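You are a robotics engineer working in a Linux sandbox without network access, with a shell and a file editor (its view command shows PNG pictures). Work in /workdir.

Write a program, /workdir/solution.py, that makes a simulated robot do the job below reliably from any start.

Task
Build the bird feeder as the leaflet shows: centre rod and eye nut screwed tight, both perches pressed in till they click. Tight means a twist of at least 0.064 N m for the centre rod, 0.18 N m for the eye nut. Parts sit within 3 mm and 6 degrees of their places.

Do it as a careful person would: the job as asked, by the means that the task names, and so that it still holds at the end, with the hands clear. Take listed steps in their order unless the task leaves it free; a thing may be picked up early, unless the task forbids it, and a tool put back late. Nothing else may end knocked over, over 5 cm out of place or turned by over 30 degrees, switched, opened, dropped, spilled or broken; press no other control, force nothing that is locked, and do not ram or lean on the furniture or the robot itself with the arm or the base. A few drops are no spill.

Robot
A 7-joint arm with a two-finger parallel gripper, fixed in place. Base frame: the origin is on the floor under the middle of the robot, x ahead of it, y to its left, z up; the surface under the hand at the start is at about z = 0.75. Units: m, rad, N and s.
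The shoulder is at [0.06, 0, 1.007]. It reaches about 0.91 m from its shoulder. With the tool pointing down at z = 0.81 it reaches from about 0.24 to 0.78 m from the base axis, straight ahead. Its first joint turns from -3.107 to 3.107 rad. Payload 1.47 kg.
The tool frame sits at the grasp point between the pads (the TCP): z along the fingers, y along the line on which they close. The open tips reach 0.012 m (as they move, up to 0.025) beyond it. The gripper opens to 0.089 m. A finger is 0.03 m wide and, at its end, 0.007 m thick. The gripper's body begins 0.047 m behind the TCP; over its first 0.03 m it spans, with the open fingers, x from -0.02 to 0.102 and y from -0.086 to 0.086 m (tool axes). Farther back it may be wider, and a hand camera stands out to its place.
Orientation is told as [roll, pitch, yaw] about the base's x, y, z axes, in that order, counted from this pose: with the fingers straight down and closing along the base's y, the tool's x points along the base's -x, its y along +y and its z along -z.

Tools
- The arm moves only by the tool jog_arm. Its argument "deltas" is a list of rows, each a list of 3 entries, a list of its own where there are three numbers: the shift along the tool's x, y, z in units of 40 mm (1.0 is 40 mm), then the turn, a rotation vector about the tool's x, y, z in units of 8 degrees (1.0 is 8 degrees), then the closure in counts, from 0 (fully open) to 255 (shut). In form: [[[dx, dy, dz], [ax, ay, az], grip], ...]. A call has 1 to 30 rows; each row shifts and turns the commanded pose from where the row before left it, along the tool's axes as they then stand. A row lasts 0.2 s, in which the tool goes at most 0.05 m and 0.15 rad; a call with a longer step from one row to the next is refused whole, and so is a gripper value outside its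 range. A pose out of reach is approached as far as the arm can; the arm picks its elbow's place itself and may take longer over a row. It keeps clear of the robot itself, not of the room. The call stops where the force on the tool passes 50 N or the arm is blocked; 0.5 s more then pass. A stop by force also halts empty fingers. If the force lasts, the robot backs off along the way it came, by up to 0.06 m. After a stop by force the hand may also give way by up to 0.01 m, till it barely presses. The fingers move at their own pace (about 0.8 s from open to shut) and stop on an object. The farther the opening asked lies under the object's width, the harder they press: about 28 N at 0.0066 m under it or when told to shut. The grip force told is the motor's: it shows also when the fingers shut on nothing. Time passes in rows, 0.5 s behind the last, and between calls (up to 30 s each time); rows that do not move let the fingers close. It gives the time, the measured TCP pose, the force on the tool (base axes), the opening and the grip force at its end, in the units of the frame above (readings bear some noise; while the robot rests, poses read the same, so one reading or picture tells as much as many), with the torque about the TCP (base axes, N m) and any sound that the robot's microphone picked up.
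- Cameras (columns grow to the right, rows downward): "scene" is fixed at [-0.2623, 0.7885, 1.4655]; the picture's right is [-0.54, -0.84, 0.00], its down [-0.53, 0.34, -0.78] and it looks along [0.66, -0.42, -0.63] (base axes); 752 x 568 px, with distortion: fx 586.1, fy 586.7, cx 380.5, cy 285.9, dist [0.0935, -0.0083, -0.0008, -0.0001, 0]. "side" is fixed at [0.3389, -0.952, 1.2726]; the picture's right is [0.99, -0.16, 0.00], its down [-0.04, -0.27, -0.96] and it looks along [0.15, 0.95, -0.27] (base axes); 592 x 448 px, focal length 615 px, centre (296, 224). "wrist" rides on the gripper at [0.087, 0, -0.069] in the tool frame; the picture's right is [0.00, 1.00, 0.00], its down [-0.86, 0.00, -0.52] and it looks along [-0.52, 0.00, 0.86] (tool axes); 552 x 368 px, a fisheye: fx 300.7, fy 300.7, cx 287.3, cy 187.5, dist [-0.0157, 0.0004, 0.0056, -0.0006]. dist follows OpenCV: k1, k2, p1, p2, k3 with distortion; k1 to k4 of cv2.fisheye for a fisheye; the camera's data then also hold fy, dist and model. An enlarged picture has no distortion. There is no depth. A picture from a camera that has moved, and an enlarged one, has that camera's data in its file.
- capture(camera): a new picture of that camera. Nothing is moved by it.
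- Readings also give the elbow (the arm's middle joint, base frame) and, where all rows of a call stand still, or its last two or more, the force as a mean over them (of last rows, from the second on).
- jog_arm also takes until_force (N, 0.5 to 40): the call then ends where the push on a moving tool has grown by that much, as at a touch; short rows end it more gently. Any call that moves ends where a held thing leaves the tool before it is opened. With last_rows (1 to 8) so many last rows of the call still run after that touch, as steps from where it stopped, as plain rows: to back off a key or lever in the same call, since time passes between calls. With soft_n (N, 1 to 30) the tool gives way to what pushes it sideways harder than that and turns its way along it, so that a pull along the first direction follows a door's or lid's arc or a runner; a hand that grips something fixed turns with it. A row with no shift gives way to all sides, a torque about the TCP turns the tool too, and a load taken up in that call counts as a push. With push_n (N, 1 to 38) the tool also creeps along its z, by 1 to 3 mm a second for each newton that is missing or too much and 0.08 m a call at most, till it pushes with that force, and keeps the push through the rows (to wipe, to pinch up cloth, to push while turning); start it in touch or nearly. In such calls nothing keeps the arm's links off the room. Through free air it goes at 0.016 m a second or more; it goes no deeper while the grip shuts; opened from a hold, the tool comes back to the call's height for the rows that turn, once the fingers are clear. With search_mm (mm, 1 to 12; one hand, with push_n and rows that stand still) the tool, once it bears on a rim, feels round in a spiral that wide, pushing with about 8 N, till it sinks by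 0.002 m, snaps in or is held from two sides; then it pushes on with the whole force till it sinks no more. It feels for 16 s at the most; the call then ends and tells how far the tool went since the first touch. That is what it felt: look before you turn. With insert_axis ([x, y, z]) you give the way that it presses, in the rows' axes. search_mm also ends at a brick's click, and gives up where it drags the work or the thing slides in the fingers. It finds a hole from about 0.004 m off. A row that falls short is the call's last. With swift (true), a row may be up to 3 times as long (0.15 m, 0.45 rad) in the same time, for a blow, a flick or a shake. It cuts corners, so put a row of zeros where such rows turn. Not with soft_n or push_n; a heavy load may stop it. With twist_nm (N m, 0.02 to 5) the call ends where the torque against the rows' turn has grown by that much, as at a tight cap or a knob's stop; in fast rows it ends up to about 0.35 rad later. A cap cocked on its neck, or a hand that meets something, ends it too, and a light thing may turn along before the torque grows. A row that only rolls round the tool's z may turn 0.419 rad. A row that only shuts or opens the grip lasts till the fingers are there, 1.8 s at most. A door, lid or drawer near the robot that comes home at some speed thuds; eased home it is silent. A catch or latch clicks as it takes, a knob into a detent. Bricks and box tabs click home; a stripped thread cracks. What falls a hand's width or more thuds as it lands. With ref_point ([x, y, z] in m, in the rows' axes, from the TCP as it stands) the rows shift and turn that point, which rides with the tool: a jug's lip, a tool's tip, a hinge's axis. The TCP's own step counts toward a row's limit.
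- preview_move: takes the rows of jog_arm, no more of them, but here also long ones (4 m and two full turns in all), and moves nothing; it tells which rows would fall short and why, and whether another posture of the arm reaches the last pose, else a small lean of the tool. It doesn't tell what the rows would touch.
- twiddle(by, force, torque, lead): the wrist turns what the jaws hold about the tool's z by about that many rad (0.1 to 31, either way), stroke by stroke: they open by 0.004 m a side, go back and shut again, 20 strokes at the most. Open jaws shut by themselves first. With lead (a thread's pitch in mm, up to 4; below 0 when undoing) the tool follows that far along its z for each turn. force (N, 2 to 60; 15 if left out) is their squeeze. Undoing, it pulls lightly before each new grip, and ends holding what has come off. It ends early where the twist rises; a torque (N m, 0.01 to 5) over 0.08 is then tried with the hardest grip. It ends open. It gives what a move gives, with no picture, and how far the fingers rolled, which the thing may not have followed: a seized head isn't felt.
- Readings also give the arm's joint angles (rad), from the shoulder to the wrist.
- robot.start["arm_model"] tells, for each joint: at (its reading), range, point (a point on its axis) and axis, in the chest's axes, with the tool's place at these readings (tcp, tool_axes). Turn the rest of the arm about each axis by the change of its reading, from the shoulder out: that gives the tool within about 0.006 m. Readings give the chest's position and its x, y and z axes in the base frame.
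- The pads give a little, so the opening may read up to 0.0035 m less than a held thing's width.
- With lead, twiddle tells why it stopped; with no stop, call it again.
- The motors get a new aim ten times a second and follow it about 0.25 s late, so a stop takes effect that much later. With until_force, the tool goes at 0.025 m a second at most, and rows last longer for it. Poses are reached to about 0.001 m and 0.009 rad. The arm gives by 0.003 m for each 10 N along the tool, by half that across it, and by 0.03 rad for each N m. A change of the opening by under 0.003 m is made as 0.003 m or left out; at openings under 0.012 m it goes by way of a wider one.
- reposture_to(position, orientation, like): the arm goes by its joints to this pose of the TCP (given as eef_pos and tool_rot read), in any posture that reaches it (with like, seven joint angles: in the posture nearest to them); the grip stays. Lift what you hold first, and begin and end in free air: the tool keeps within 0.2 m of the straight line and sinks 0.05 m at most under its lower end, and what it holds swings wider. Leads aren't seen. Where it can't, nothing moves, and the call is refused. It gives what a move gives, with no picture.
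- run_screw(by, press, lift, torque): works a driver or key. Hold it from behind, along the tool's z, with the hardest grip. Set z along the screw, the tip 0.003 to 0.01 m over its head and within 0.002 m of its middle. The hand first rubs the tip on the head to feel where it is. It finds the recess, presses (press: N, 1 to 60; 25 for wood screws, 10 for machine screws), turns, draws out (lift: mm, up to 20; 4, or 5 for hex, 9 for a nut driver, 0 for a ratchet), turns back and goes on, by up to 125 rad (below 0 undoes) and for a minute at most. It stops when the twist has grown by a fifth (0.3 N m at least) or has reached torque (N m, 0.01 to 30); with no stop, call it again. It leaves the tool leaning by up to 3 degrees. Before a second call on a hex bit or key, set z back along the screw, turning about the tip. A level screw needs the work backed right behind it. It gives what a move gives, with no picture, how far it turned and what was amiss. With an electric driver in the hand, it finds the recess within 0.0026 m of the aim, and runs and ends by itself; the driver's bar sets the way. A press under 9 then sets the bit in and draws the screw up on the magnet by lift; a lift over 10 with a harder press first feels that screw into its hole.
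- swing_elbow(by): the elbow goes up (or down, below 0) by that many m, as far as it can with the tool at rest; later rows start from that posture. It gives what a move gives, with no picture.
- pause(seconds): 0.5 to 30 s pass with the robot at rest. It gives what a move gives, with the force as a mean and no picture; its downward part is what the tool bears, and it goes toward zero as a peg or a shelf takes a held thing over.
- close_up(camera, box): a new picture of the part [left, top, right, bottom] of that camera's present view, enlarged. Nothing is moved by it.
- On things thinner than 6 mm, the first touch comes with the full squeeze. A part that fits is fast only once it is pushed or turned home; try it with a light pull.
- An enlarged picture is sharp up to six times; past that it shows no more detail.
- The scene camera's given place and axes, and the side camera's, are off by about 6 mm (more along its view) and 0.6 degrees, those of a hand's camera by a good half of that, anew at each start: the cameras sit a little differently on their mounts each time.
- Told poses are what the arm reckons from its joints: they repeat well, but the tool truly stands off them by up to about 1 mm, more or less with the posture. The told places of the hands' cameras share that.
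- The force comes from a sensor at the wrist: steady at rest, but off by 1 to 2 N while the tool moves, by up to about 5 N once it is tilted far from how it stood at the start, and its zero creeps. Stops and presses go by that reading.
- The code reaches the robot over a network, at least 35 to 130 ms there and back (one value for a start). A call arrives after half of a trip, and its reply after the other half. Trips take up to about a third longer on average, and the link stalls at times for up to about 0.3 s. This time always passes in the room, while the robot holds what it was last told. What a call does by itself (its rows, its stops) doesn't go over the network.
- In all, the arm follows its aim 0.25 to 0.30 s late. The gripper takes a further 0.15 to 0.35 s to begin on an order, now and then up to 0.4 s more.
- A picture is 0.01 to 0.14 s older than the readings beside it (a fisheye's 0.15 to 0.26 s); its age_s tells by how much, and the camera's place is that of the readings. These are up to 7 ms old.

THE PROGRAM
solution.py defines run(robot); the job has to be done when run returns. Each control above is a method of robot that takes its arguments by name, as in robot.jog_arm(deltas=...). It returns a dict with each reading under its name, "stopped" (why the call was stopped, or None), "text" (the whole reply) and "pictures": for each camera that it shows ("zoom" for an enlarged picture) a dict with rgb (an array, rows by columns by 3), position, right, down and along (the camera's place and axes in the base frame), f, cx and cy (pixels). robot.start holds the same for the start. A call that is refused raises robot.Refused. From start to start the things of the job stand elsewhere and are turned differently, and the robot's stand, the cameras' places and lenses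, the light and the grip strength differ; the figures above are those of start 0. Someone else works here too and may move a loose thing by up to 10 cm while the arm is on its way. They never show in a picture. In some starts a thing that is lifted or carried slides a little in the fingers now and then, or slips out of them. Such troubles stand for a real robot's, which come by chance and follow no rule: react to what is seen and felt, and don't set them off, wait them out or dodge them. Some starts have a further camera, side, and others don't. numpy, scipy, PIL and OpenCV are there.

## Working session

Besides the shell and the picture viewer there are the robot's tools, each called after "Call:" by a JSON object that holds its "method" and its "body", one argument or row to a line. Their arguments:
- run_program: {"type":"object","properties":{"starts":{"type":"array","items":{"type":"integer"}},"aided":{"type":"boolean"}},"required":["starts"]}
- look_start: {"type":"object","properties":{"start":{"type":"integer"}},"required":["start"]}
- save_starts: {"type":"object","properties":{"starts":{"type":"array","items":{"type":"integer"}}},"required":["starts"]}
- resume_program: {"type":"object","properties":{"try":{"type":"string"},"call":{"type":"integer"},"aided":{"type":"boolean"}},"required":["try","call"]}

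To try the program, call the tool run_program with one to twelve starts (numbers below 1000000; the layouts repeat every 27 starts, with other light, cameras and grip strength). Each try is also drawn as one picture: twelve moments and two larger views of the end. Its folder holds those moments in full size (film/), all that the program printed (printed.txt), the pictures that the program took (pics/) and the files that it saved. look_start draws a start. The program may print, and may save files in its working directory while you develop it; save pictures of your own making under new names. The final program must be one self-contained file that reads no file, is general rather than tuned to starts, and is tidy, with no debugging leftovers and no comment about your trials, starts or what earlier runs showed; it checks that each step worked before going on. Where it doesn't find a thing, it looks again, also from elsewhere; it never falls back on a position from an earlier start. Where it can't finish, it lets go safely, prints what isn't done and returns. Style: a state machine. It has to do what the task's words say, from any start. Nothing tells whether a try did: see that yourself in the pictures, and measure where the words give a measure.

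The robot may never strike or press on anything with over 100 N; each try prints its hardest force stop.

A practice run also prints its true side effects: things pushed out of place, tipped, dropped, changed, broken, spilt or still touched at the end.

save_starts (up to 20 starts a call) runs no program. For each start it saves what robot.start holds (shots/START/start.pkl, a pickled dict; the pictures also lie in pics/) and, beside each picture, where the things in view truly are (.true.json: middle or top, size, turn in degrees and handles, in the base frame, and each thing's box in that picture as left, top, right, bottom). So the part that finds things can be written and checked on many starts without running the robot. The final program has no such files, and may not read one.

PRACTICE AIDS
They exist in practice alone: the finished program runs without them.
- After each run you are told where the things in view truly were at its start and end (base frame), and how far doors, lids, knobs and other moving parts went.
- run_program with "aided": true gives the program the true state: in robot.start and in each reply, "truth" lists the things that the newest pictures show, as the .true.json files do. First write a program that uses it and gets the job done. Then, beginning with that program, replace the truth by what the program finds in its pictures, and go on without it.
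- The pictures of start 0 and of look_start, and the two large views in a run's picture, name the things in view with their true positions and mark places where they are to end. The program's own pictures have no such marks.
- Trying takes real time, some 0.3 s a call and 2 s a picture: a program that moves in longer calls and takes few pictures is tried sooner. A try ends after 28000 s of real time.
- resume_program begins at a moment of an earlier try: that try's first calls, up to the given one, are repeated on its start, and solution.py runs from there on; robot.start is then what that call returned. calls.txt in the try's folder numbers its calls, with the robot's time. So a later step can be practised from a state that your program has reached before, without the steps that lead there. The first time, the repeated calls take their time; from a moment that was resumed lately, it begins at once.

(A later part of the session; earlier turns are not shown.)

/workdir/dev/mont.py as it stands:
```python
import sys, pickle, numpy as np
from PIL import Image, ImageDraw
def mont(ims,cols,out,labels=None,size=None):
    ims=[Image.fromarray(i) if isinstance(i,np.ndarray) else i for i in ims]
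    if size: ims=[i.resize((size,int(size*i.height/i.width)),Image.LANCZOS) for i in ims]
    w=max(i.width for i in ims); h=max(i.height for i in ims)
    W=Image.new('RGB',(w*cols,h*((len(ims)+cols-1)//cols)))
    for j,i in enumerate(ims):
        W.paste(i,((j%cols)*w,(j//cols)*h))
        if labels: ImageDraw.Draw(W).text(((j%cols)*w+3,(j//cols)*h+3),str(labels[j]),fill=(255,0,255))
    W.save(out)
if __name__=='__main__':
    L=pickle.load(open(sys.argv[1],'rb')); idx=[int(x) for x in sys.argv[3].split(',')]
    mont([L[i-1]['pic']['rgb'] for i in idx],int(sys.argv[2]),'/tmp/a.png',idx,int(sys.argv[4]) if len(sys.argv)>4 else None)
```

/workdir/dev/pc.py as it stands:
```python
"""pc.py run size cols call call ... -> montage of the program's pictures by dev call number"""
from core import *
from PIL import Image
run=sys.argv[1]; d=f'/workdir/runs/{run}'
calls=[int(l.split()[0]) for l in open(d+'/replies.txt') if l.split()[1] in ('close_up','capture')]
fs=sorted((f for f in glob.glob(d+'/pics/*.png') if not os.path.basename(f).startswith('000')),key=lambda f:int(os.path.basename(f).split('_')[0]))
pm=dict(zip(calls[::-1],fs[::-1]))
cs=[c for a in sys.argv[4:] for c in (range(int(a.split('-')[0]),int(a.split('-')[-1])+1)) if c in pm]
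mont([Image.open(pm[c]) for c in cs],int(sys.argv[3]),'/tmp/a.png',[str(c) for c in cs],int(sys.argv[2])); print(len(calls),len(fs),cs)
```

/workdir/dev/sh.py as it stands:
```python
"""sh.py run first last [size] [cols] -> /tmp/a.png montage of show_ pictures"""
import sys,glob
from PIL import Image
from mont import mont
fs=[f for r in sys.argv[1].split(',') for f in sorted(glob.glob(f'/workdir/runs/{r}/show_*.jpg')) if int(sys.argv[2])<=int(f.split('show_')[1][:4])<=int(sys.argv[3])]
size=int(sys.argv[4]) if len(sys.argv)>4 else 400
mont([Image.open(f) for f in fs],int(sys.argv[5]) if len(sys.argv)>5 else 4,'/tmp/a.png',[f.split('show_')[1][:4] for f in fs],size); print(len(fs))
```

```bash
cd /workdir/dev; cut -c1-170 /workdir/runs/038_start2720/trace.txt | head -90
```

```text
    [479] t=804 take first trough board
    plan 15.12 False True 28 [44  0 14] [-0.97 -0.26  0.  ] 0.00 [0.16 0.99 0.06] [ 1.    0.03 -0.  ]
    hover 0.87 [-0.29  0.08 -0.19  0.08  0.03  0.22]
    gap 27.90 [-1.08 -0.87  1.81] [-0.92 -0.29  0.47  0.09  0.11  0.09] None
    [486] t=821 lift first trough board
    in hand 0.76 0.76 116.00 [ 0.01  0.01 -0.14 -0.09 -0.41 -0.41 -0.48 -0.46] [-0.    0.    0.   -0.    0.18 -0.  ] 
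    [490] t=824 carry first trough board
    [495] t=837 line_up first trough board
    in hand 0.66 0.70 207.00 [ 0.03 -0.06 -0.1  -0.18 -0.37 -0.38 -0.21 -0.29] [ 1.83  0.   -1.61  0.    0.12  0.  ] 
    [498] t=838 set_down first trough board
    poke 0.0 8.28 [0.11 0.69 8.3  0.4  0.07 0.04] [-0.5 -0.4  1.1] 27.90 stopped in row 13: t
    poke -0.7 8.18 [ 0.03  1.8   8.17  0.4  -0.04  0.01] [-0.2 -0.5  0.7] 27.90 stopped in row 9: th
    poke 0.7 7.98 [-0.17  0.59  7.97  0.4  -0.04  0.01] [-0.7 -0.4  1.1] 27.90 stopped in row 9: th
    poke -1.4 8.08 [ 0.12  2.9   8.07  0.4  -0.04  0.01] [-0.4 -0.4  1. ] 27.90 stopped in row 9: th
    poke 1.4 7.98 [ 0.14 -0.1   7.97  0.4  -0.04  0.01] [-0.6 -0.2  0.5] 27.90 stopped in row 10: t
    poke -2.1 8.28 [-0.09  3.6   8.27  0.4  -0.04  0.01] [-0.6 -0.5  1.1] 27.90 stopped in row 11: t
    poke 2.1 8.08 [ 0.32 -0.61  8.1   0.4   0.07  0.04] [-0.6 -0.3  1. ] 27.90 stopped in row 11: t
    poke -2.8 7.98 [-0.09  4.19  7.96  0.4  -0.04  0.01] [-0.6 -0.4  0.9] 27.90 stopped in row 11: t
    poke 2.8 8.28 [ 0.05 -1.1   8.28  0.4  -0.04  0.01] [-0.7 -0.4  1. ] 27.90 stopped in row 11: t
    poke -3.5 8.08 [ 0.1   5.3   8.06  0.4  -0.04  0.01] [-0.6 -0.5  1. ] 27.90 stopped in row 12: t
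    poke 3.5 8.18 [ 0.33 -2.01  8.21  0.4   0.07  0.04] [-0.7 -0.2  1. ] 27.90 stopped in row 12: t
    poke -4.2 8.08 [-0.5   5.39  8.06  0.4  -0.04  0.01] [-0.5 -0.6  0.9] 27.90 stopped in row 13: t
    poke 4.2 8.28 [ 0.03 -2.71  8.31  0.4   0.07  0.04] [-0.5 -0.5  1.1] 27.90 stopped in row 13: t
    SETBACK it does not find the slot
    [524] t=890 recover first trough board
    [525] t=891 measure first trough board
    in hand 0.72 0.72 207.00 [ 0.   -0.11 -0.14 -0.3  -0.44 -0.44 -0.29 -0.36] [ 0.    0.   -0.   -0.    0.73  0.  ] 
    NOTE mended False [286.   -92.84  65.96]
    [528] t=892 carry first trough board
    [530] t=896 line_up first trough board
    in hand 0.58 0.73 206.00 [ 0.15  0.06 -0.04 -0.08 -0.3  -0.3  -0.14 -0.21] [ 1.47  0.   -1.41  0.    1.11  0.  ] 
    [533] t=897 measure first trough board
    in hand 0.58 0.72 206.00 [ 0.14  0.04 -0.   -0.1  -0.27 -0.3  -0.14 -0.22] [ 1.49  0.   -1.42  0.    1.07  0.  ] 
    NOTE mended False [286.   -92.84  65.96]
    [535] t=897 carry first trough board
    [537] t=900 line_up first trough board
    in hand 0.62 0.74 205.00 [ 0.13 -0.01 -0.04 -0.16 -0.32 -0.33 -0.18 -0.26] [ 1.19  0.   -1.24  0.    1.37  0.  ] 
    [540] t=902 set_down first trough board
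    poke 0.0 7.98 [-0.19  0.76  7.99  0.28  0.07  0.04] [-0.2 -0.4  0.8] 27.90 stopped in row 12: t
    poke -0.7 7.87 [-0.4   2.13  7.89  0.17  0.07  0.04] [-0.5 -0.4  1. ] 27.90 stopped in row 8: th
    poke 0.7 8.18 [-0.09  0.46  8.19  0.28  0.07  0.04] [-0.3 -0.5  0.9] 27.90 stopped in row 8: th
    poke -1.4 7.98 [-0.21  2.86  7.99  0.28  0.07  0.04] [-0.6 -0.4  1. ] 27.90 stopped in row 9: th
    poke 1.4 8.08 [-0.11  0.16  8.12  0.28  0.18  0.06] [-0.4 -0.5  0.8] 27.90 stopped in row 10: t
    poke -2.1 7.78 [-0.81  3.96  7.79  0.28  0.07  0.04] [-0.4 -0.3  0.9] 27.90 stopped in row 11: t
    poke 2.1 8.18 [-0.18 -0.8   8.19  0.22  0.07  0.04] [-0.6 -0.6  1. ] 27.90 stopped in row 11: t
    poke -2.8 8.08 [-0.22  4.9   8.08  0.22  0.07  0.04] [-0.5 -0.4  0.8] 27.90 stopped in row 11: t
    poke 2.8 8.06 [-0.12 -3.32  8.03 -0.23 -0.15  0.1 ] [-0.1 -0.3  0.3] 27.90 stopped in row 12: t
    poke -3.5 7.76 [-0.37  3.37  7.71 -0.23 -0.15  0.1 ] [-0.4 -0.3  0.8] 27.90 stopped in row 13: t
    poke 3.5 8.06 [ 0.58 -3.62  8.03 -0.23 -0.15  0.1 ] [-0.7 -0.3  1.2] 27.90 stopped in row 12: t
    poke -4.2 7.86 [-0.07  3.68  7.81 -0.23 -0.15  0.1 ] [-0.3 -0.4  0.8] 27.90 stopped in row 14: t
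    poke 4.2 8.16 [ 0.69 -5.12  8.13 -0.23 -0.15  0.1 ] [-0.3 -0.4  0.8] 27.90 stopped in row 13: t
    SETBACK it does not find the slot
    [567] t=955 recover first trough board
    [568] t=956 measure first trough board
    in hand 0.56 0.69 208.00 [ 0.14  0.02  0.   -0.13 -0.26 -0.28 -0.14 -0.19] [ 1.18  0.   -1.18  0.    2.02  0.  ] 
    NOTE mended False [286.   -92.84  65.96]
    [571] t=957 carry first trough board
    [573] t=960 line_up first trough board
    SETBACK it slipped out of the fingers
    [574] t=961 recover first trough board
    [576] t=964 search first trough board
    find first trough board [ 475.75 -269.06  781.61] 1223.15 1.28 0.86
    [588] t=987 locate first trough board
    close [(932, 1.05, 0.8), (920, 1.08, 0.77), (726, 1.01, 0.65)]
    moved [-0.04 -0.58 -0.61 -1.38  0.15 -0.14] 
    [597] t=1010 take first trough board
    plan 14.76 False True 28 [ 0  0 14] [ 0.5  -0.87  0.  ] 0.00 [-0.  1. -0.] [-1.    0.03  0.  ]
    hover 0.93 [-0.61 -0.71 -0.22  0.07  0.12  0.23]
    gap 27.90 [-0.15  0.76  1.55] [ 1.72 -0.79  0.98  0.23 -0.03 -0.09] None
    [604] t=1030 lift first trough board
    in hand 0.75 0.75 153.00 [ 0.03  0.03 -0.48  0.03  0.03  0.03  0.03  0.03] [-0.    0.    0.   -0.   -0.13 -0.  ] 
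    [608] t=1033 carry first trough board
    [613] t=1043 line_up first trough board
    in hand 0.58 0.61 170.00 [ 0.04  0.03 -0.09  0.04  0.04  0.04  0.04  0.04] [ 0.37 -0.   -1.82  0.   -0.87  0.  ] 
    [616] t=1044 set_down first trough board
    poke 0.0 8.30 [ 0.37  0.78  8.24 -0.16  0.23  0.35] [-1.5 -2.1  3.2] 27.90 stopped in row 12: t
    poke -0.7 8.10 [ 0.07  1.27  8.04 -0.16  0.23  0.35] [-1.6 -2.2  3.1] 27.90 stopped in row 8: th
    poke 0.7 8.50 [ 0.08 -0.13  8.44 -0.16  0.23  0.35] [-1.6 -1.9  3.1] 27.90 stopped in row 8: th
    poke -1.4 8.00 [ 0.06  2.77  7.94 -0.16  0.23  0.35] [-1.7 -2.   3.5] 27.90 stopped in row 9: th
    poke 1.4 8.40 [ 0.19 -0.83  8.34 -0.16  0.23  0.35] [-1.3 -2.3  3.1] 27.90 stopped in row 10: t
    poke -2.1 8.15 [-0.14  2.31  8.19  0.01 -0.19 -0.04] [-1.5 -1.9  3.1] 27.90 stopped in row 10: t
    poke 2.1 8.55 [ 1.02 -2.21  8.6   0.01 -0.19 -0.15] [-1.5 -2.2  3.6] 27.90 stopped in row 10: t
    poke -2.8 8.05 [ 0.56  2.31  8.09  0.01 -0.19 -0.04] [-1.6 -2.2  3.3] 27.90 stopped in row 11: t
    poke 2.8 8.45 [ 0.19 -2.69  8.5   0.01 -0.19 -0.04] [-1.6 -2.1  3.2] 27.90 stopped in row 11: t
    poke -3.5 8.45 [ 0.77  3.89  8.48  0.01 -0.19 -0.15] [-1.7 -2.1  3.4] 27.90 stopped in row 12: t
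    poke 3.5 8.25 [ 0.21 -2.7   8.3   0.01 -0.19 -0.1 ] [-1.9 -2.   3.7] 27.90 stopped in row 12: t
    poke -4.2 8.45 [ 0.96  5.59  8.48  0.01 -0.19 -0.15] [-1.7 -1.9  3.1] 27.90 stopped in row 13: t
    poke 4.2 8.48 [-0.44 -3.59  8.46  0.13  0.11 -0.13] [-1.6 -2.2  3.4] 27.90 stopped in row 13: t
    SETBACK it does not find the slot
    [644] t=1098 recover first trough board
```

```bash
cd /workdir/dev; tail -n +90 /workdir/runs/038_start2720/trace.txt | cut -c1-150 | awk '!/poke/ || (n++%4==0)' | head -90; python3 pc.py 038_start2720 520 3 496-498 531-533 614-616
```

```text
    [644] t=1098 recover first trough board
    [645] t=1099 carry first trough board
    [648] t=1108 line_up first trough board
    in hand 0.76 0.76 155.00 [ 0.01  0.01 -0.5   0.01  0.01  0.01  0.01  0.01] [-0.    0.    0.    0.   -0.79 -0.  ] 
    [651] t=1109 set_down first trough board
    poke 0.0 0.84 [-0.25  0.85  0.8   0.03  0.19 -0.18] [-0.4 -0.4 -0.1] 27.90 stopped in row 18: t
    [655] t=1118 locate first trough board
    close [(900, 1.02, 0.79), (844, 1.0, 0.76), (768, 1.06, 0.65)]
    moved [-0.64 -0.12  0.24 -0.12 -0.62  0.16] 
    [666] t=1137 take first trough board
    plan 14.15 False True 28 [ 0.   2.4 14. ] [-0.5  -0.87  0.  ] 0.00 [0. 1. 0.] [ 1.    0.03 -0.  ]
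    hover 0.94 [-0.63 -0.76 -0.25  0.05 -0.04  0.15]
    gap 27.90 [-0.28 -0.18 -0.36] [ 0.15  0.03 -0.99 -0.07 -0.23  0.06] None
    [673] t=1158 lift first trough board
    in hand 0.78 0.78 161.00 [ 0.01  0.01 -0.5  -0.43 -0.45 -0.51 -0.46 -0.48] [-0.   0.   0.  -0.  -0.2 -0. ] 
    [677] t=1160 carry first trough board
    [680] t=1169 line_up first trough board
    in hand 0.60 0.60 181.00 [ 0.02 -0.05 -0.15 -0.13 -0.27 -0.28 -0.34 -0.33] [-0.   -0.   -0.    0.   -0.31  0.  ] 
    [683] t=1170 set_down first trough board
    poke -1.4 8.14 [-0.23  1.76  8.16 -0.08  0.11  0.16] [-1.2 -1.7  3.3] 27.90 stopped in row 9: th
    poke -2.8 7.98 [ 0.69  3.05  8.04  0.32  0.26 -0.28] [-1.7 -2.1  3.5] 27.90 stopped in row 11: t
    [706] t=1213 locate first trough board
    close [(383, 0.58, 0.59), (211, 0.5, 0.38), (156, 0.31, 0.45)]
    moved [ 7.98 -3.68  0.26 -2.   -0.41 -0.52] 
    [718] t=1236 take first trough board
    plan 5.59 True False 6 [68.  0. 18.] [-0.5   0.   -0.87] 0.00 [ 0.99  0.13 -0.  ] [ 0. -0.  1.]
    hover 0.76 [ 0.08 -1.41  0.01 -0.01  0.13  1.36]
    gap 0.00 [-1.01 -2.16  1.04] [ 0.29  0.21 -0.31  0.18  0.12 -0.21] None
    SETBACK the fingers did not get it
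    [726] t=1258 recover first trough board
    [728] t=1261 search first trough board
    find first trough board [ 423.1  -257.23  827.91] 395.09 0.47 0.75
    [739] t=1281 locate first trough board
    close [(376, 0.57, 0.59), (284, 0.41, 0.62), (235, 0.44, 0.48)]
    moved [ -6.99   0.31   1.12   0.83  -5.5  179.56] 
    [749] t=1304 take first trough board
    plan 6.16 True False 6 [68.  0. 18.] [-0.5   0.   -0.87] 0.00 [ 0.99  0.13 -0.01] [ 0. -0.  1.]
    hover 0.80 [ 0.36  2.03  0.05 -0.03  0.3  -0.61]
    gap 0.00 [-1.33 -2.18  0.88] [-0.52  0.03 -0.55  0.26  0.03  0.06] None
    SETBACK the fingers did not get it
    [755] t=1319 recover first trough board
    [757] t=1322 search first trough board
    find first trough board [ 422.62 -258.33  827.62] 534.52 0.57 0.84
    [767] t=1343 locate first trough board
    close [(405, 0.54, 0.68), (363, 0.48, 0.68), (328, 0.49, 0.6)]
    moved [  0.27  -0.41  -0.1   -0.07   1.06 179.86] 
    [776] t=1365 take first trough board
    plan 8.56 True False 6 [68.  0. 18.] [-0.5   0.   -0.87] 0.00 [0.99 0.13 0.  ] [ 0. -0.  1.]
    hover 0.79 [ 0.14 -1.47  0.03 -0.03  0.07  1.13]
    gap 6.00 [-1.45 -2.    1.18] [ 0.43  0.07  0.2  -0.03 -0.27 -0.52] None
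    [784] t=1386 lift first trough board
    in hand 0.71 0.70 173.00 [ 0.    0.05 -0.06] [-8.17  0.    7.94  0.   -0.12  0.  ] 
    NOTE put back
    [791] t=1396 locate first trough board
    close [(406, 0.55, 0.66), (369, 0.57, 0.58), (160, 0.35, 0.41)]
    moved [ 0.44 -0.2   0.12  0.01  0.02  0.04] 
    [802] t=1418 take first trough board
    plan 9.09 True False 6 [68.  0. 18.] [-0.5   0.   -0.87] 0.00 [0.99 0.13 0.  ] [ 0. -0.  1.]
    hover 0.95 [-0.84  1.14 -0.24  0.04  0.17  1.96]
    gap 6.00 [-1.55 -2.02  1.16] [ 0.12  0.6  -0.17 -0.03 -0.06 -0.04] None
    [808] t=1432 lift first trough board
    in hand 0.79 0.82 225.00 [ 0.11  0.05 -0.01] [-0.31  0.    2.72  0.    0.07  0.  ] 
    [812] t=1435 carry first trough board
    [816] t=1446 line_up first trough board
    floor 0.97 130.37 [-0.17  0.09 -0.14  0.01 -0.02  0.02]
    in hand 0.94 0.94 163.00 [ 0.   -0.   -0.09] [-0.    0.   -0.    0.    0.12  0.  ] 
    [820] t=1448 tilt_in first trough board
    stage 8.46 [  3.21  -2.49   8.79 -12.14  -2.21  -0.23] [-1.1 -0.4  2.8] 6.00 
    stage 6.36 [ -0.01   0.78   6.68 -12.14  -2.21  -0.23] [-0.4 -2.8  0.6] 6.00 
    stage 2.51 [-0.38  1.03  2.51 -0.13 -0.16  0.17] [ 1.4 -2.4 -0.7] 6.00 
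    down -0.19 [-0.37 -0.02 -0.19  0.07 -0.17 -0.17] [ 1.2 -0.5  1.3] 6.00 
    [825] t=1455 release first trough board
    [827] t=1458 check first trough board
    floor 0.96 200.83 [ 0.75  0.64  0.01 -0.03 -0.02 -0.04]
    check 2 0.79 158.00 [-0.1   0.01 -0.82  0.01 -0.3   0.27] 
    [833] t=1465 choose first trough board
    [833] t=1465 locate second trough board
    end 1465.00
68 69 [497, 498, 532, 533, 615, 616]
```

```bash
cd /workdir/dev && python3 sh.py 038_start2720 495 810 440 5; awk '/\[683\]/{f=1} f{print} /\[706\]/{exit}' /workdir/runs/038_start2720/trace.txt | cut -c1-110
```

```text
38
    [683] t=1170 set_down first trough board
    poke 0.0 8.20 [ 0.12  0.06  8.21 -0.19  0.05  0.06] [-1.5 -1.9  3.4] 27.90 stopped in row 12: t
    poke -0.7 8.20 [-0.52  1.03  8.21 -0.19  0.05  0.18] [-1.6 -2.   3.2] 27.90 stopped in row 8: th
    poke 0.7 8.30 [-0.02  0.04  8.31 -0.19  0.05  0.18] [-1.5 -1.9  3.3] 27.90 stopped in row 8: th
    poke -1.4 8.14 [-0.23  1.76  8.16 -0.08  0.11  0.16] [-1.2 -1.7  3.3] 27.90 stopped in row 9: th
    poke 1.4 8.20 [-0.31 -0.67  8.21 -0.19  0.05  0.18] [-1.5 -1.9  3.2] 27.90 stopped in row 9: th
    poke -2.1 8.00 [-0.5   3.16  8.   -0.19  0.05  0.06] [-1.6 -1.8  3.4] 27.90 stopped in row 10: t
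    poke 2.1 8.38 [ 0.66 -1.52  8.45  0.32  0.26 -0.4 ] [-1.3 -1.9  3.5] 27.90 stopped in row 10: t
    poke -2.8 7.98 [ 0.69  3.05  8.04  0.32  0.26 -0.28] [-1.7 -2.1  3.5] 27.90 stopped in row 11: t
    poke 2.8 8.08 [ 0.67 -2.52  8.15  0.32  0.26 -0.4 ] [-1.6 -2.   3.7] 27.90 stopped in row 11: t
    poke -3.5 0.24 [ 0.8   4.23  0.3   0.21  0.29 -0.35] [-1.7 -2.2  3.1] 27.90 stopped in row 17: t
    [706] t=1213 locate first trough board
```

View /tmp/a.png

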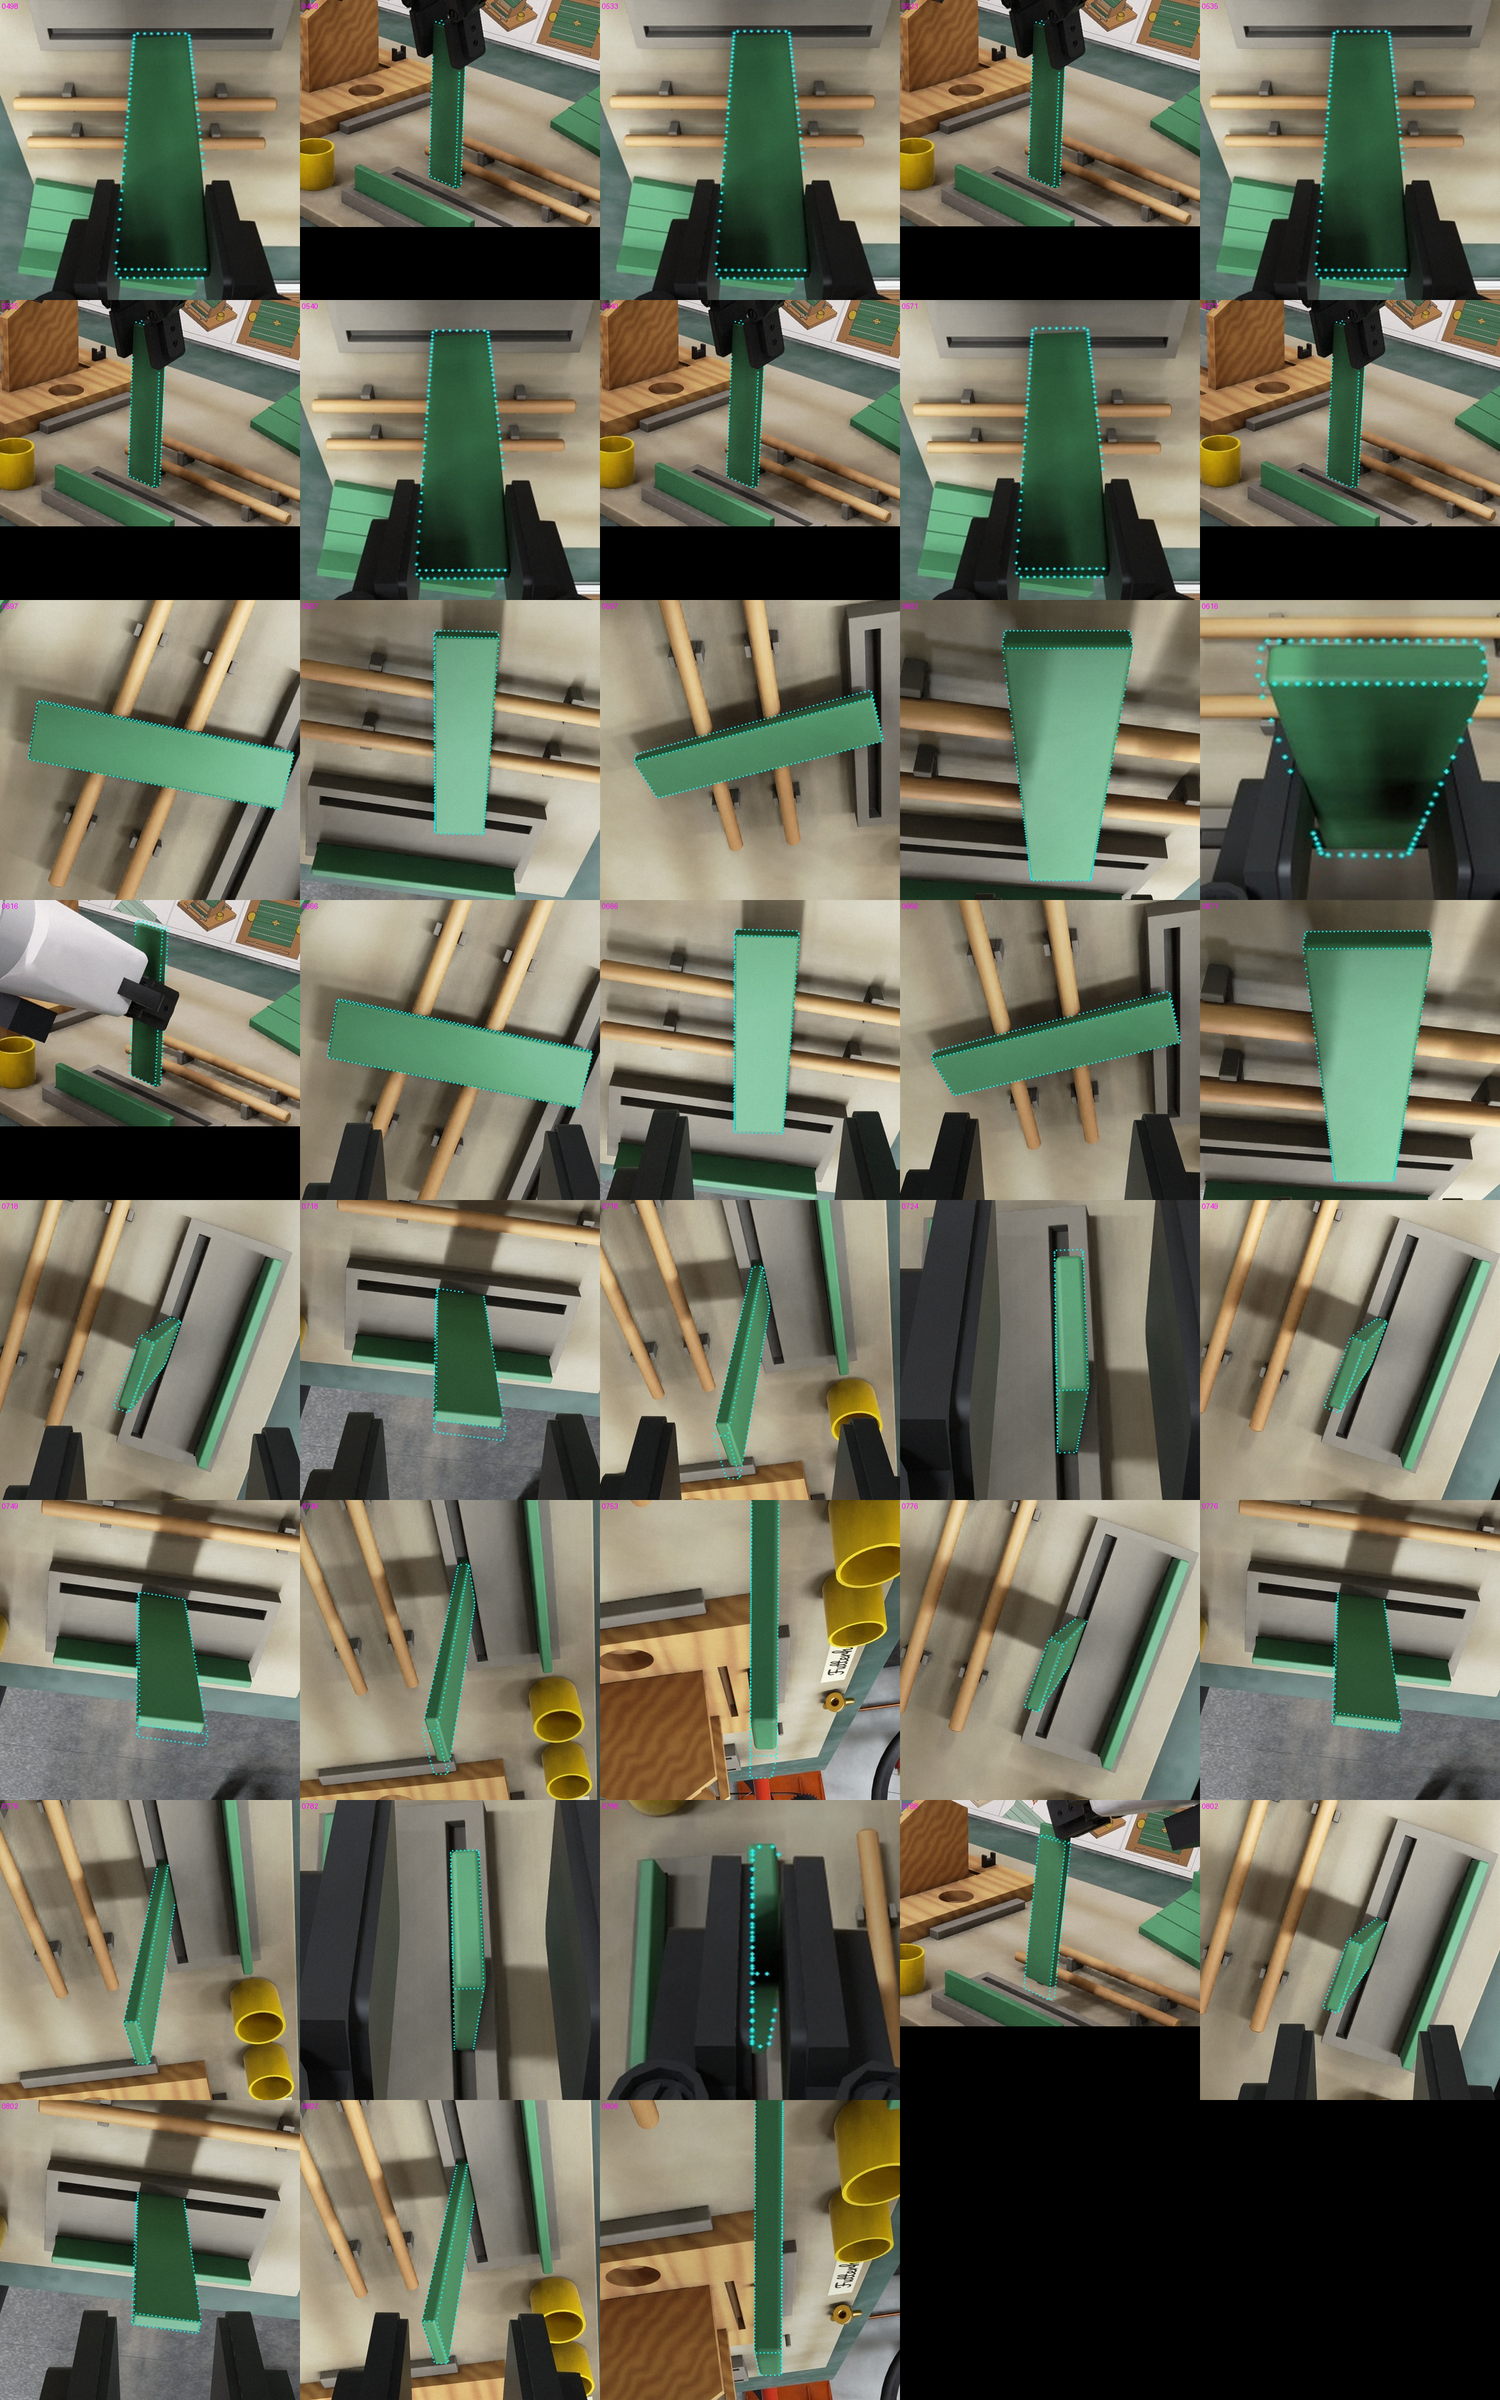

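```bash
cd /workdir/dev && sed -n '/^Find\|^class Hunt/,$p' src/e_find.py; grep -n "seated\|seats()" src/*.py
```

```text
class Hunt:
    """Looks in pictures for a part that may lie in any way, by breeding poses that account for the evidence."""

    def __init__(self, part, views, bench):
        self.part, self.kind, self.shape, self.views, self.bench = part, part.kind, part.shape, views, bench
        self.seats = [bench.board @ seat for seat in (*part.seats(), *(nook.settled for nook in part.kind.nooks))]
        self.sketch, self.others = Sketch(part.shape), bench.things(part)
        self.relief = Relief(bench.board, self.others)
        self.evidence = [Evidence(view, part.kind, self.others, bench) for view in views]

    def floating(self, turns, centres):
        """How high each pose hovers over the things under it."""
        under = self.sketch.points[self.sketch.facing(turns, -Z)] @ turns.transpose(0, 2, 1) + centres[:, None]
        heights = self.relief.heights(under)
        overhead = heights > under[..., 2].max(1, keepdims=True) + 10
        return (under[..., 2] - np.where(overhead, self.bench.level, heights)).min(1)

    def merit(self, turns, centres, level):
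        merit = sum(evidence.merit(self.sketch, turns, centres, level) for evidence in self.evidence)
        return merit * (1 - 0.02 * np.minimum(np.abs(self.floating(turns, centres)), 20))

    def seeds(self, evidence, near, count):
        """Poses, at rest or propped up, that each lay one point of the outline along a fresh edge."""
        view, sketch = evidence.view, self.sketch
        fresh = evidence.fresh
        pixels, along = evidence.pixels[fresh], evidence.along[fresh]
        odds = np.exp(4 * cv2.dilate(evidence.colour, np.ones((5, 5), np.uint8))[fresh])
        if near is not None:
            distances = np.linalg.norm(view.on_level(pixels, near[2]) - near, axis=1)
            odds /= 1 + (distances / (self.shape.radius + 40)) ** 4
        chosen = CHANCE.choice(len(odds), count, p=odds.astype(float) / odds.sum(dtype=float))
        pixels, along = pixels[chosen], along[chosen]
        rays = view.rays(pixels)
        normals = np.cross(rays, view.rays(pixels + np.column_stack([np.cos(along), np.sin(along)])))

        tilts = CHANCE.choice([0, 0, 0.2, 0.45, 2], (count, 1)) * (1, 1, 0)
        rests = CHANCE.choice([rest[:3, :3] for rest in self.kind.rests], count)
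        turns = random_turns(np.tile(9 * Z, (count, 1))) @ random_turns(tilts) @ rests
        picked = sketch.facing(turns, -rays), CHANCE.integers(sketch.edges, size=count)
        runs = turned(turns, sketch.runs[picked])
        level = np.linalg.norm(normals[:, :2], axis=1) * np.linalg.norm(runs[:, :2], axis=1) + 1e-12
        swings = np.arccos(np.clip(-normals[:, 2] * runs[:, 2] / level, -1, 1)) * CHANCE.choice(SIDES, count)
        turns = Rotation.from_rotvec(np.outer(heading(normals.T) - heading(runs.T) + swings, Z)).as_matrix() @ turns
        centres = view.on_level(pixels, self.bench.level + 20) - turned(turns, sketch.points[picked])
        for _ in range(2):
            centres -= rays * (self.floating(turns, centres) / np.minimum(rays[:, 2], -0.2))[:, None]
        return turns, centres

    def varied(self, turns, centres, size):
        """Poses a little off these: turned about a point of the shape, shifted, or moved along a line of sight."""
        count = len(turns)
        sizes = size * np.exp(0.7 * CHANCE.normal(size=(count, 1)))
        tilted, shifted, sighted = CHANCE.random((3, count, 1)) < 0.6
        pivots = turned(turns, CHANCE.choice(self.sketch.points.reshape(-1, 3), count))
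        swings = random_turns(sizes / self.shape.radius * (Z + tilted * (1.5, 1.5, 0)))
        sights = centres - CHANCE.choice([view.eye for view in self.views], count)
        sights *= CHANCE.normal(size=(count, 1)) / np.linalg.norm(sights, axis=1, keepdims=True)
        shifts = 0.6 * shifted * CHANCE.normal(size=(count, 3)) + 1.5 * sighted * sights
        return swings @ turns, centres + pivots - turned(swings, pivots) + sizes * shifts

    def unalike(self, turns, centres, merit, count, distance):
        """The indices of the best poses, of which few lie within this distance of one another."""
        order = np.argsort(-merit)
        places = np.column_stack([centres, (turns * np.ptp(self.shape.bounds, axis=0) / 2).reshape(-1, 9)])[order]
        crowded = np.triu(cdist(places, places) < distance, 1).sum(0) > 1
        return order[~crowded][:count]

    def breed(self, near, guesses):
        """The best poses that are left when many have been varied again and again, and the worse ones dropped."""
        seeds = [(np.array([pose[:3, :3]]), apply(pose, [self.shape.centre])) for pose in guesses]
        for evidence in self.evidence:
            for _ in range(6 * evidence.fresh.any()):
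                turns, centres = self.seeds(evidence, near, 3300)
                best = np.argsort(-evidence.merit(self.sketch, turns, centres, 0))[:150 // len(self.views)]
                seeds.append((turns[best], centres[best]))
        if not seeds:
            return []
        turns, centres = (np.concatenate(column) for column in zip(*seeds))
        for keep, level, size in ((600, 0, 4), (300, 0, 4), (150, 1, 3), (60, 1, 2), (24, 2, 1.2)):
            merit = self.merit(turns, centres, level)
            best = self.unalike(turns, centres, merit, keep, 2.5 * size)
            turns, centres, merit = turns[best], centres[best], merit[best]
            for _ in range(5):
                brood = 3000 // len(merit)
                young = self.varied(np.repeat(turns, brood, 0), np.repeat(centres, brood, 0), size)
                rated = self.merit(*young, level)
                best = rated.reshape(-1, brood).argmax(1) + brood * np.arange(len(merit))
                better = rated[best] > merit
                turns[better], centres[better], merit[better] = (values[best[better]] for values in (*young, rated))
        return [frame(centres[k] - turns[k] @ self.shape.centre, *turns[k].T[1:]) for k in np.argsort(-merit)]

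    def fitted(self, pose, spread):
        centre = apply(pose, self.shape.centre)
        views = [view for view in self.views if view.shows(view.project(centre))]
        seen = fit(self.shape, pose, views, spread, self.others, inverse(pose) @ shift(centre))
        merit = self.merit(np.array([seen.pose[:3, :3]]), apply(seen.pose, [self.shape.centre]), 1)[0]
        fullness = merit / max(len(views), 1) / self.sketch.lengths.mean()
        seated = seen.share > 0.72 and fullness > 0.1 and any(self.part.near(seen.pose, seat) for seat in self.seats)
        return Find(seen.pose, merit * seen.share, fullness, seen.share, seated)

    def finds(self, near=None, guesses=()):
        """The likeliest poses of the part, the best first.

        One that is at rest is preferred a little, and a clear fit in a seat, which may hide much of it, a lot.
        """
        poses = []
        for pose in self.breed(near, guesses) if self.views else ():
            if len(poses) < 4 and all(np.dot(self.kind.error(pose, other), (1, 30)) > 8 for other in poses):
                poses.append(pose)
        finds = [self.fitted(self.kind.squared(pose), (1, 1, 1.5, 2, 2, 2)) for pose in [*poses, *guesses]]
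        flat = [self.fitted(self.bench.laid_flat(self.kind, find.pose), (1.5, 1.5, 0.3, 0.2, 0.2, 3)) for find in finds]
        finds += [find._replace(merit=1.1 * find.merit) for find in flat]
        finds += [find for seat in self.seats if (find := self.fitted(seat, (3, 3, 3, 4, 4, 4))).seated]
        return sorted(finds, key=lambda find: -find.merit * (1 + 2 * find.seated))


Find = collections.namedtuple("Find", "pose merit fullness share seated")


def read_mark(mark, pose, views, others):
    """The pose, turned about if the dark hollows of the mark are on the other side; None if no close view tells."""
    sides = [(unit(apply(inverse(side), view.eye) - mark.tracks.mean((0, 1))), side, view)
             for side in (pose, pose @ mark.about) for view in views if np.linalg.norm(view.eye - pose[:3, 3]) < 500]
    for sight, side, view in sorted(sides, key=lambda item: -item[0] @ mark.facing):
        facing = sight @ mark.facing
        away = (mark.tracks[:, 1] - mark.tracks[:, 0]) @ unit(sight - facing * mark.facing) < 0.3
        points = apply(side, mark.tracks[away])
        tones = np.log(np.maximum(view.colours(points) @ (1, 1, -1.4), 0) + 20)
        rises = (tones[:, 4:] - tones[:, :-4]).max(1)
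        rises = rises[np.isfinite(rises) & view.sees(points[:, 5], others)]
        if facing > 0.55 and len(rises) >= 8:
            trace("mark", facing, np.median(rises))
            if not 0.16 < np.median(rises) < 0.28:
                return side if np.median(rises) > 0.2 else side @ mark.about
    return None


src/b_shapes.py:318:    def seated(self, pose):
src/b_shapes.py:319:        return any(self.near(pose, seat) for seat in self.seats())
src/e_find.py:186:        self.seats = [bench.board @ seat for seat in (*part.seats(), *(nook.settled for nook in part.kind.nooks))]
src/e_find.py:278:        seated = seen.share > 0.72 and fullness > 0.1 and any(self.part.near(seen.pose, seat) for seat in self.seats)
src/e_find.py:279:        return Find(seen.pose, merit * seen.share, fullness, seen.share, seated)
src/e_find.py:293:        finds += [find for seat in self.seats if (find := self.fitted(seat, (3, 3, 3, 4, 4, 4))).seated]
src/e_find.py:294:        return sorted(finds, key=lambda find: -find.merit * (1 + 2 * find.seated))
src/e_find.py:297:Find = collections.namedtuple("Find", "pose merit fullness share seated")
src/i_build.py:112:        sure = best.seated or best.fullness > 0.2 and best.share > 0.45 or best.fullness > 0.8 and best.share > 0.3
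src/i_build.py:178:        seated = part.seated(part.pose)
src/i_build.py:179:        seen = self.look_in_seat(part) if seated else self.look_closely(part, pose)
src/i_build.py:190:        if part.kind is CUP or part.kind is GABLE and not seated:
src/i_build.py:254:        if part.seated(part.pose):
```

```bash
cd /workdir/dev; wc -l src/*.py; ls /workdir | head -50
```

```text
   298 src/a_geometry.py
   347 src/b_shapes.py
   224 src/c_vision.py
   223 src/d_arm.py
   317 src/e_find.py
   167 src/f_world.py
   142 src/g_eyes.py
   294 src/h_plan.py
   733 src/i_build.py
  2745 total
__pycache__
dev
pics
runs
shots
solution.py
start0
```

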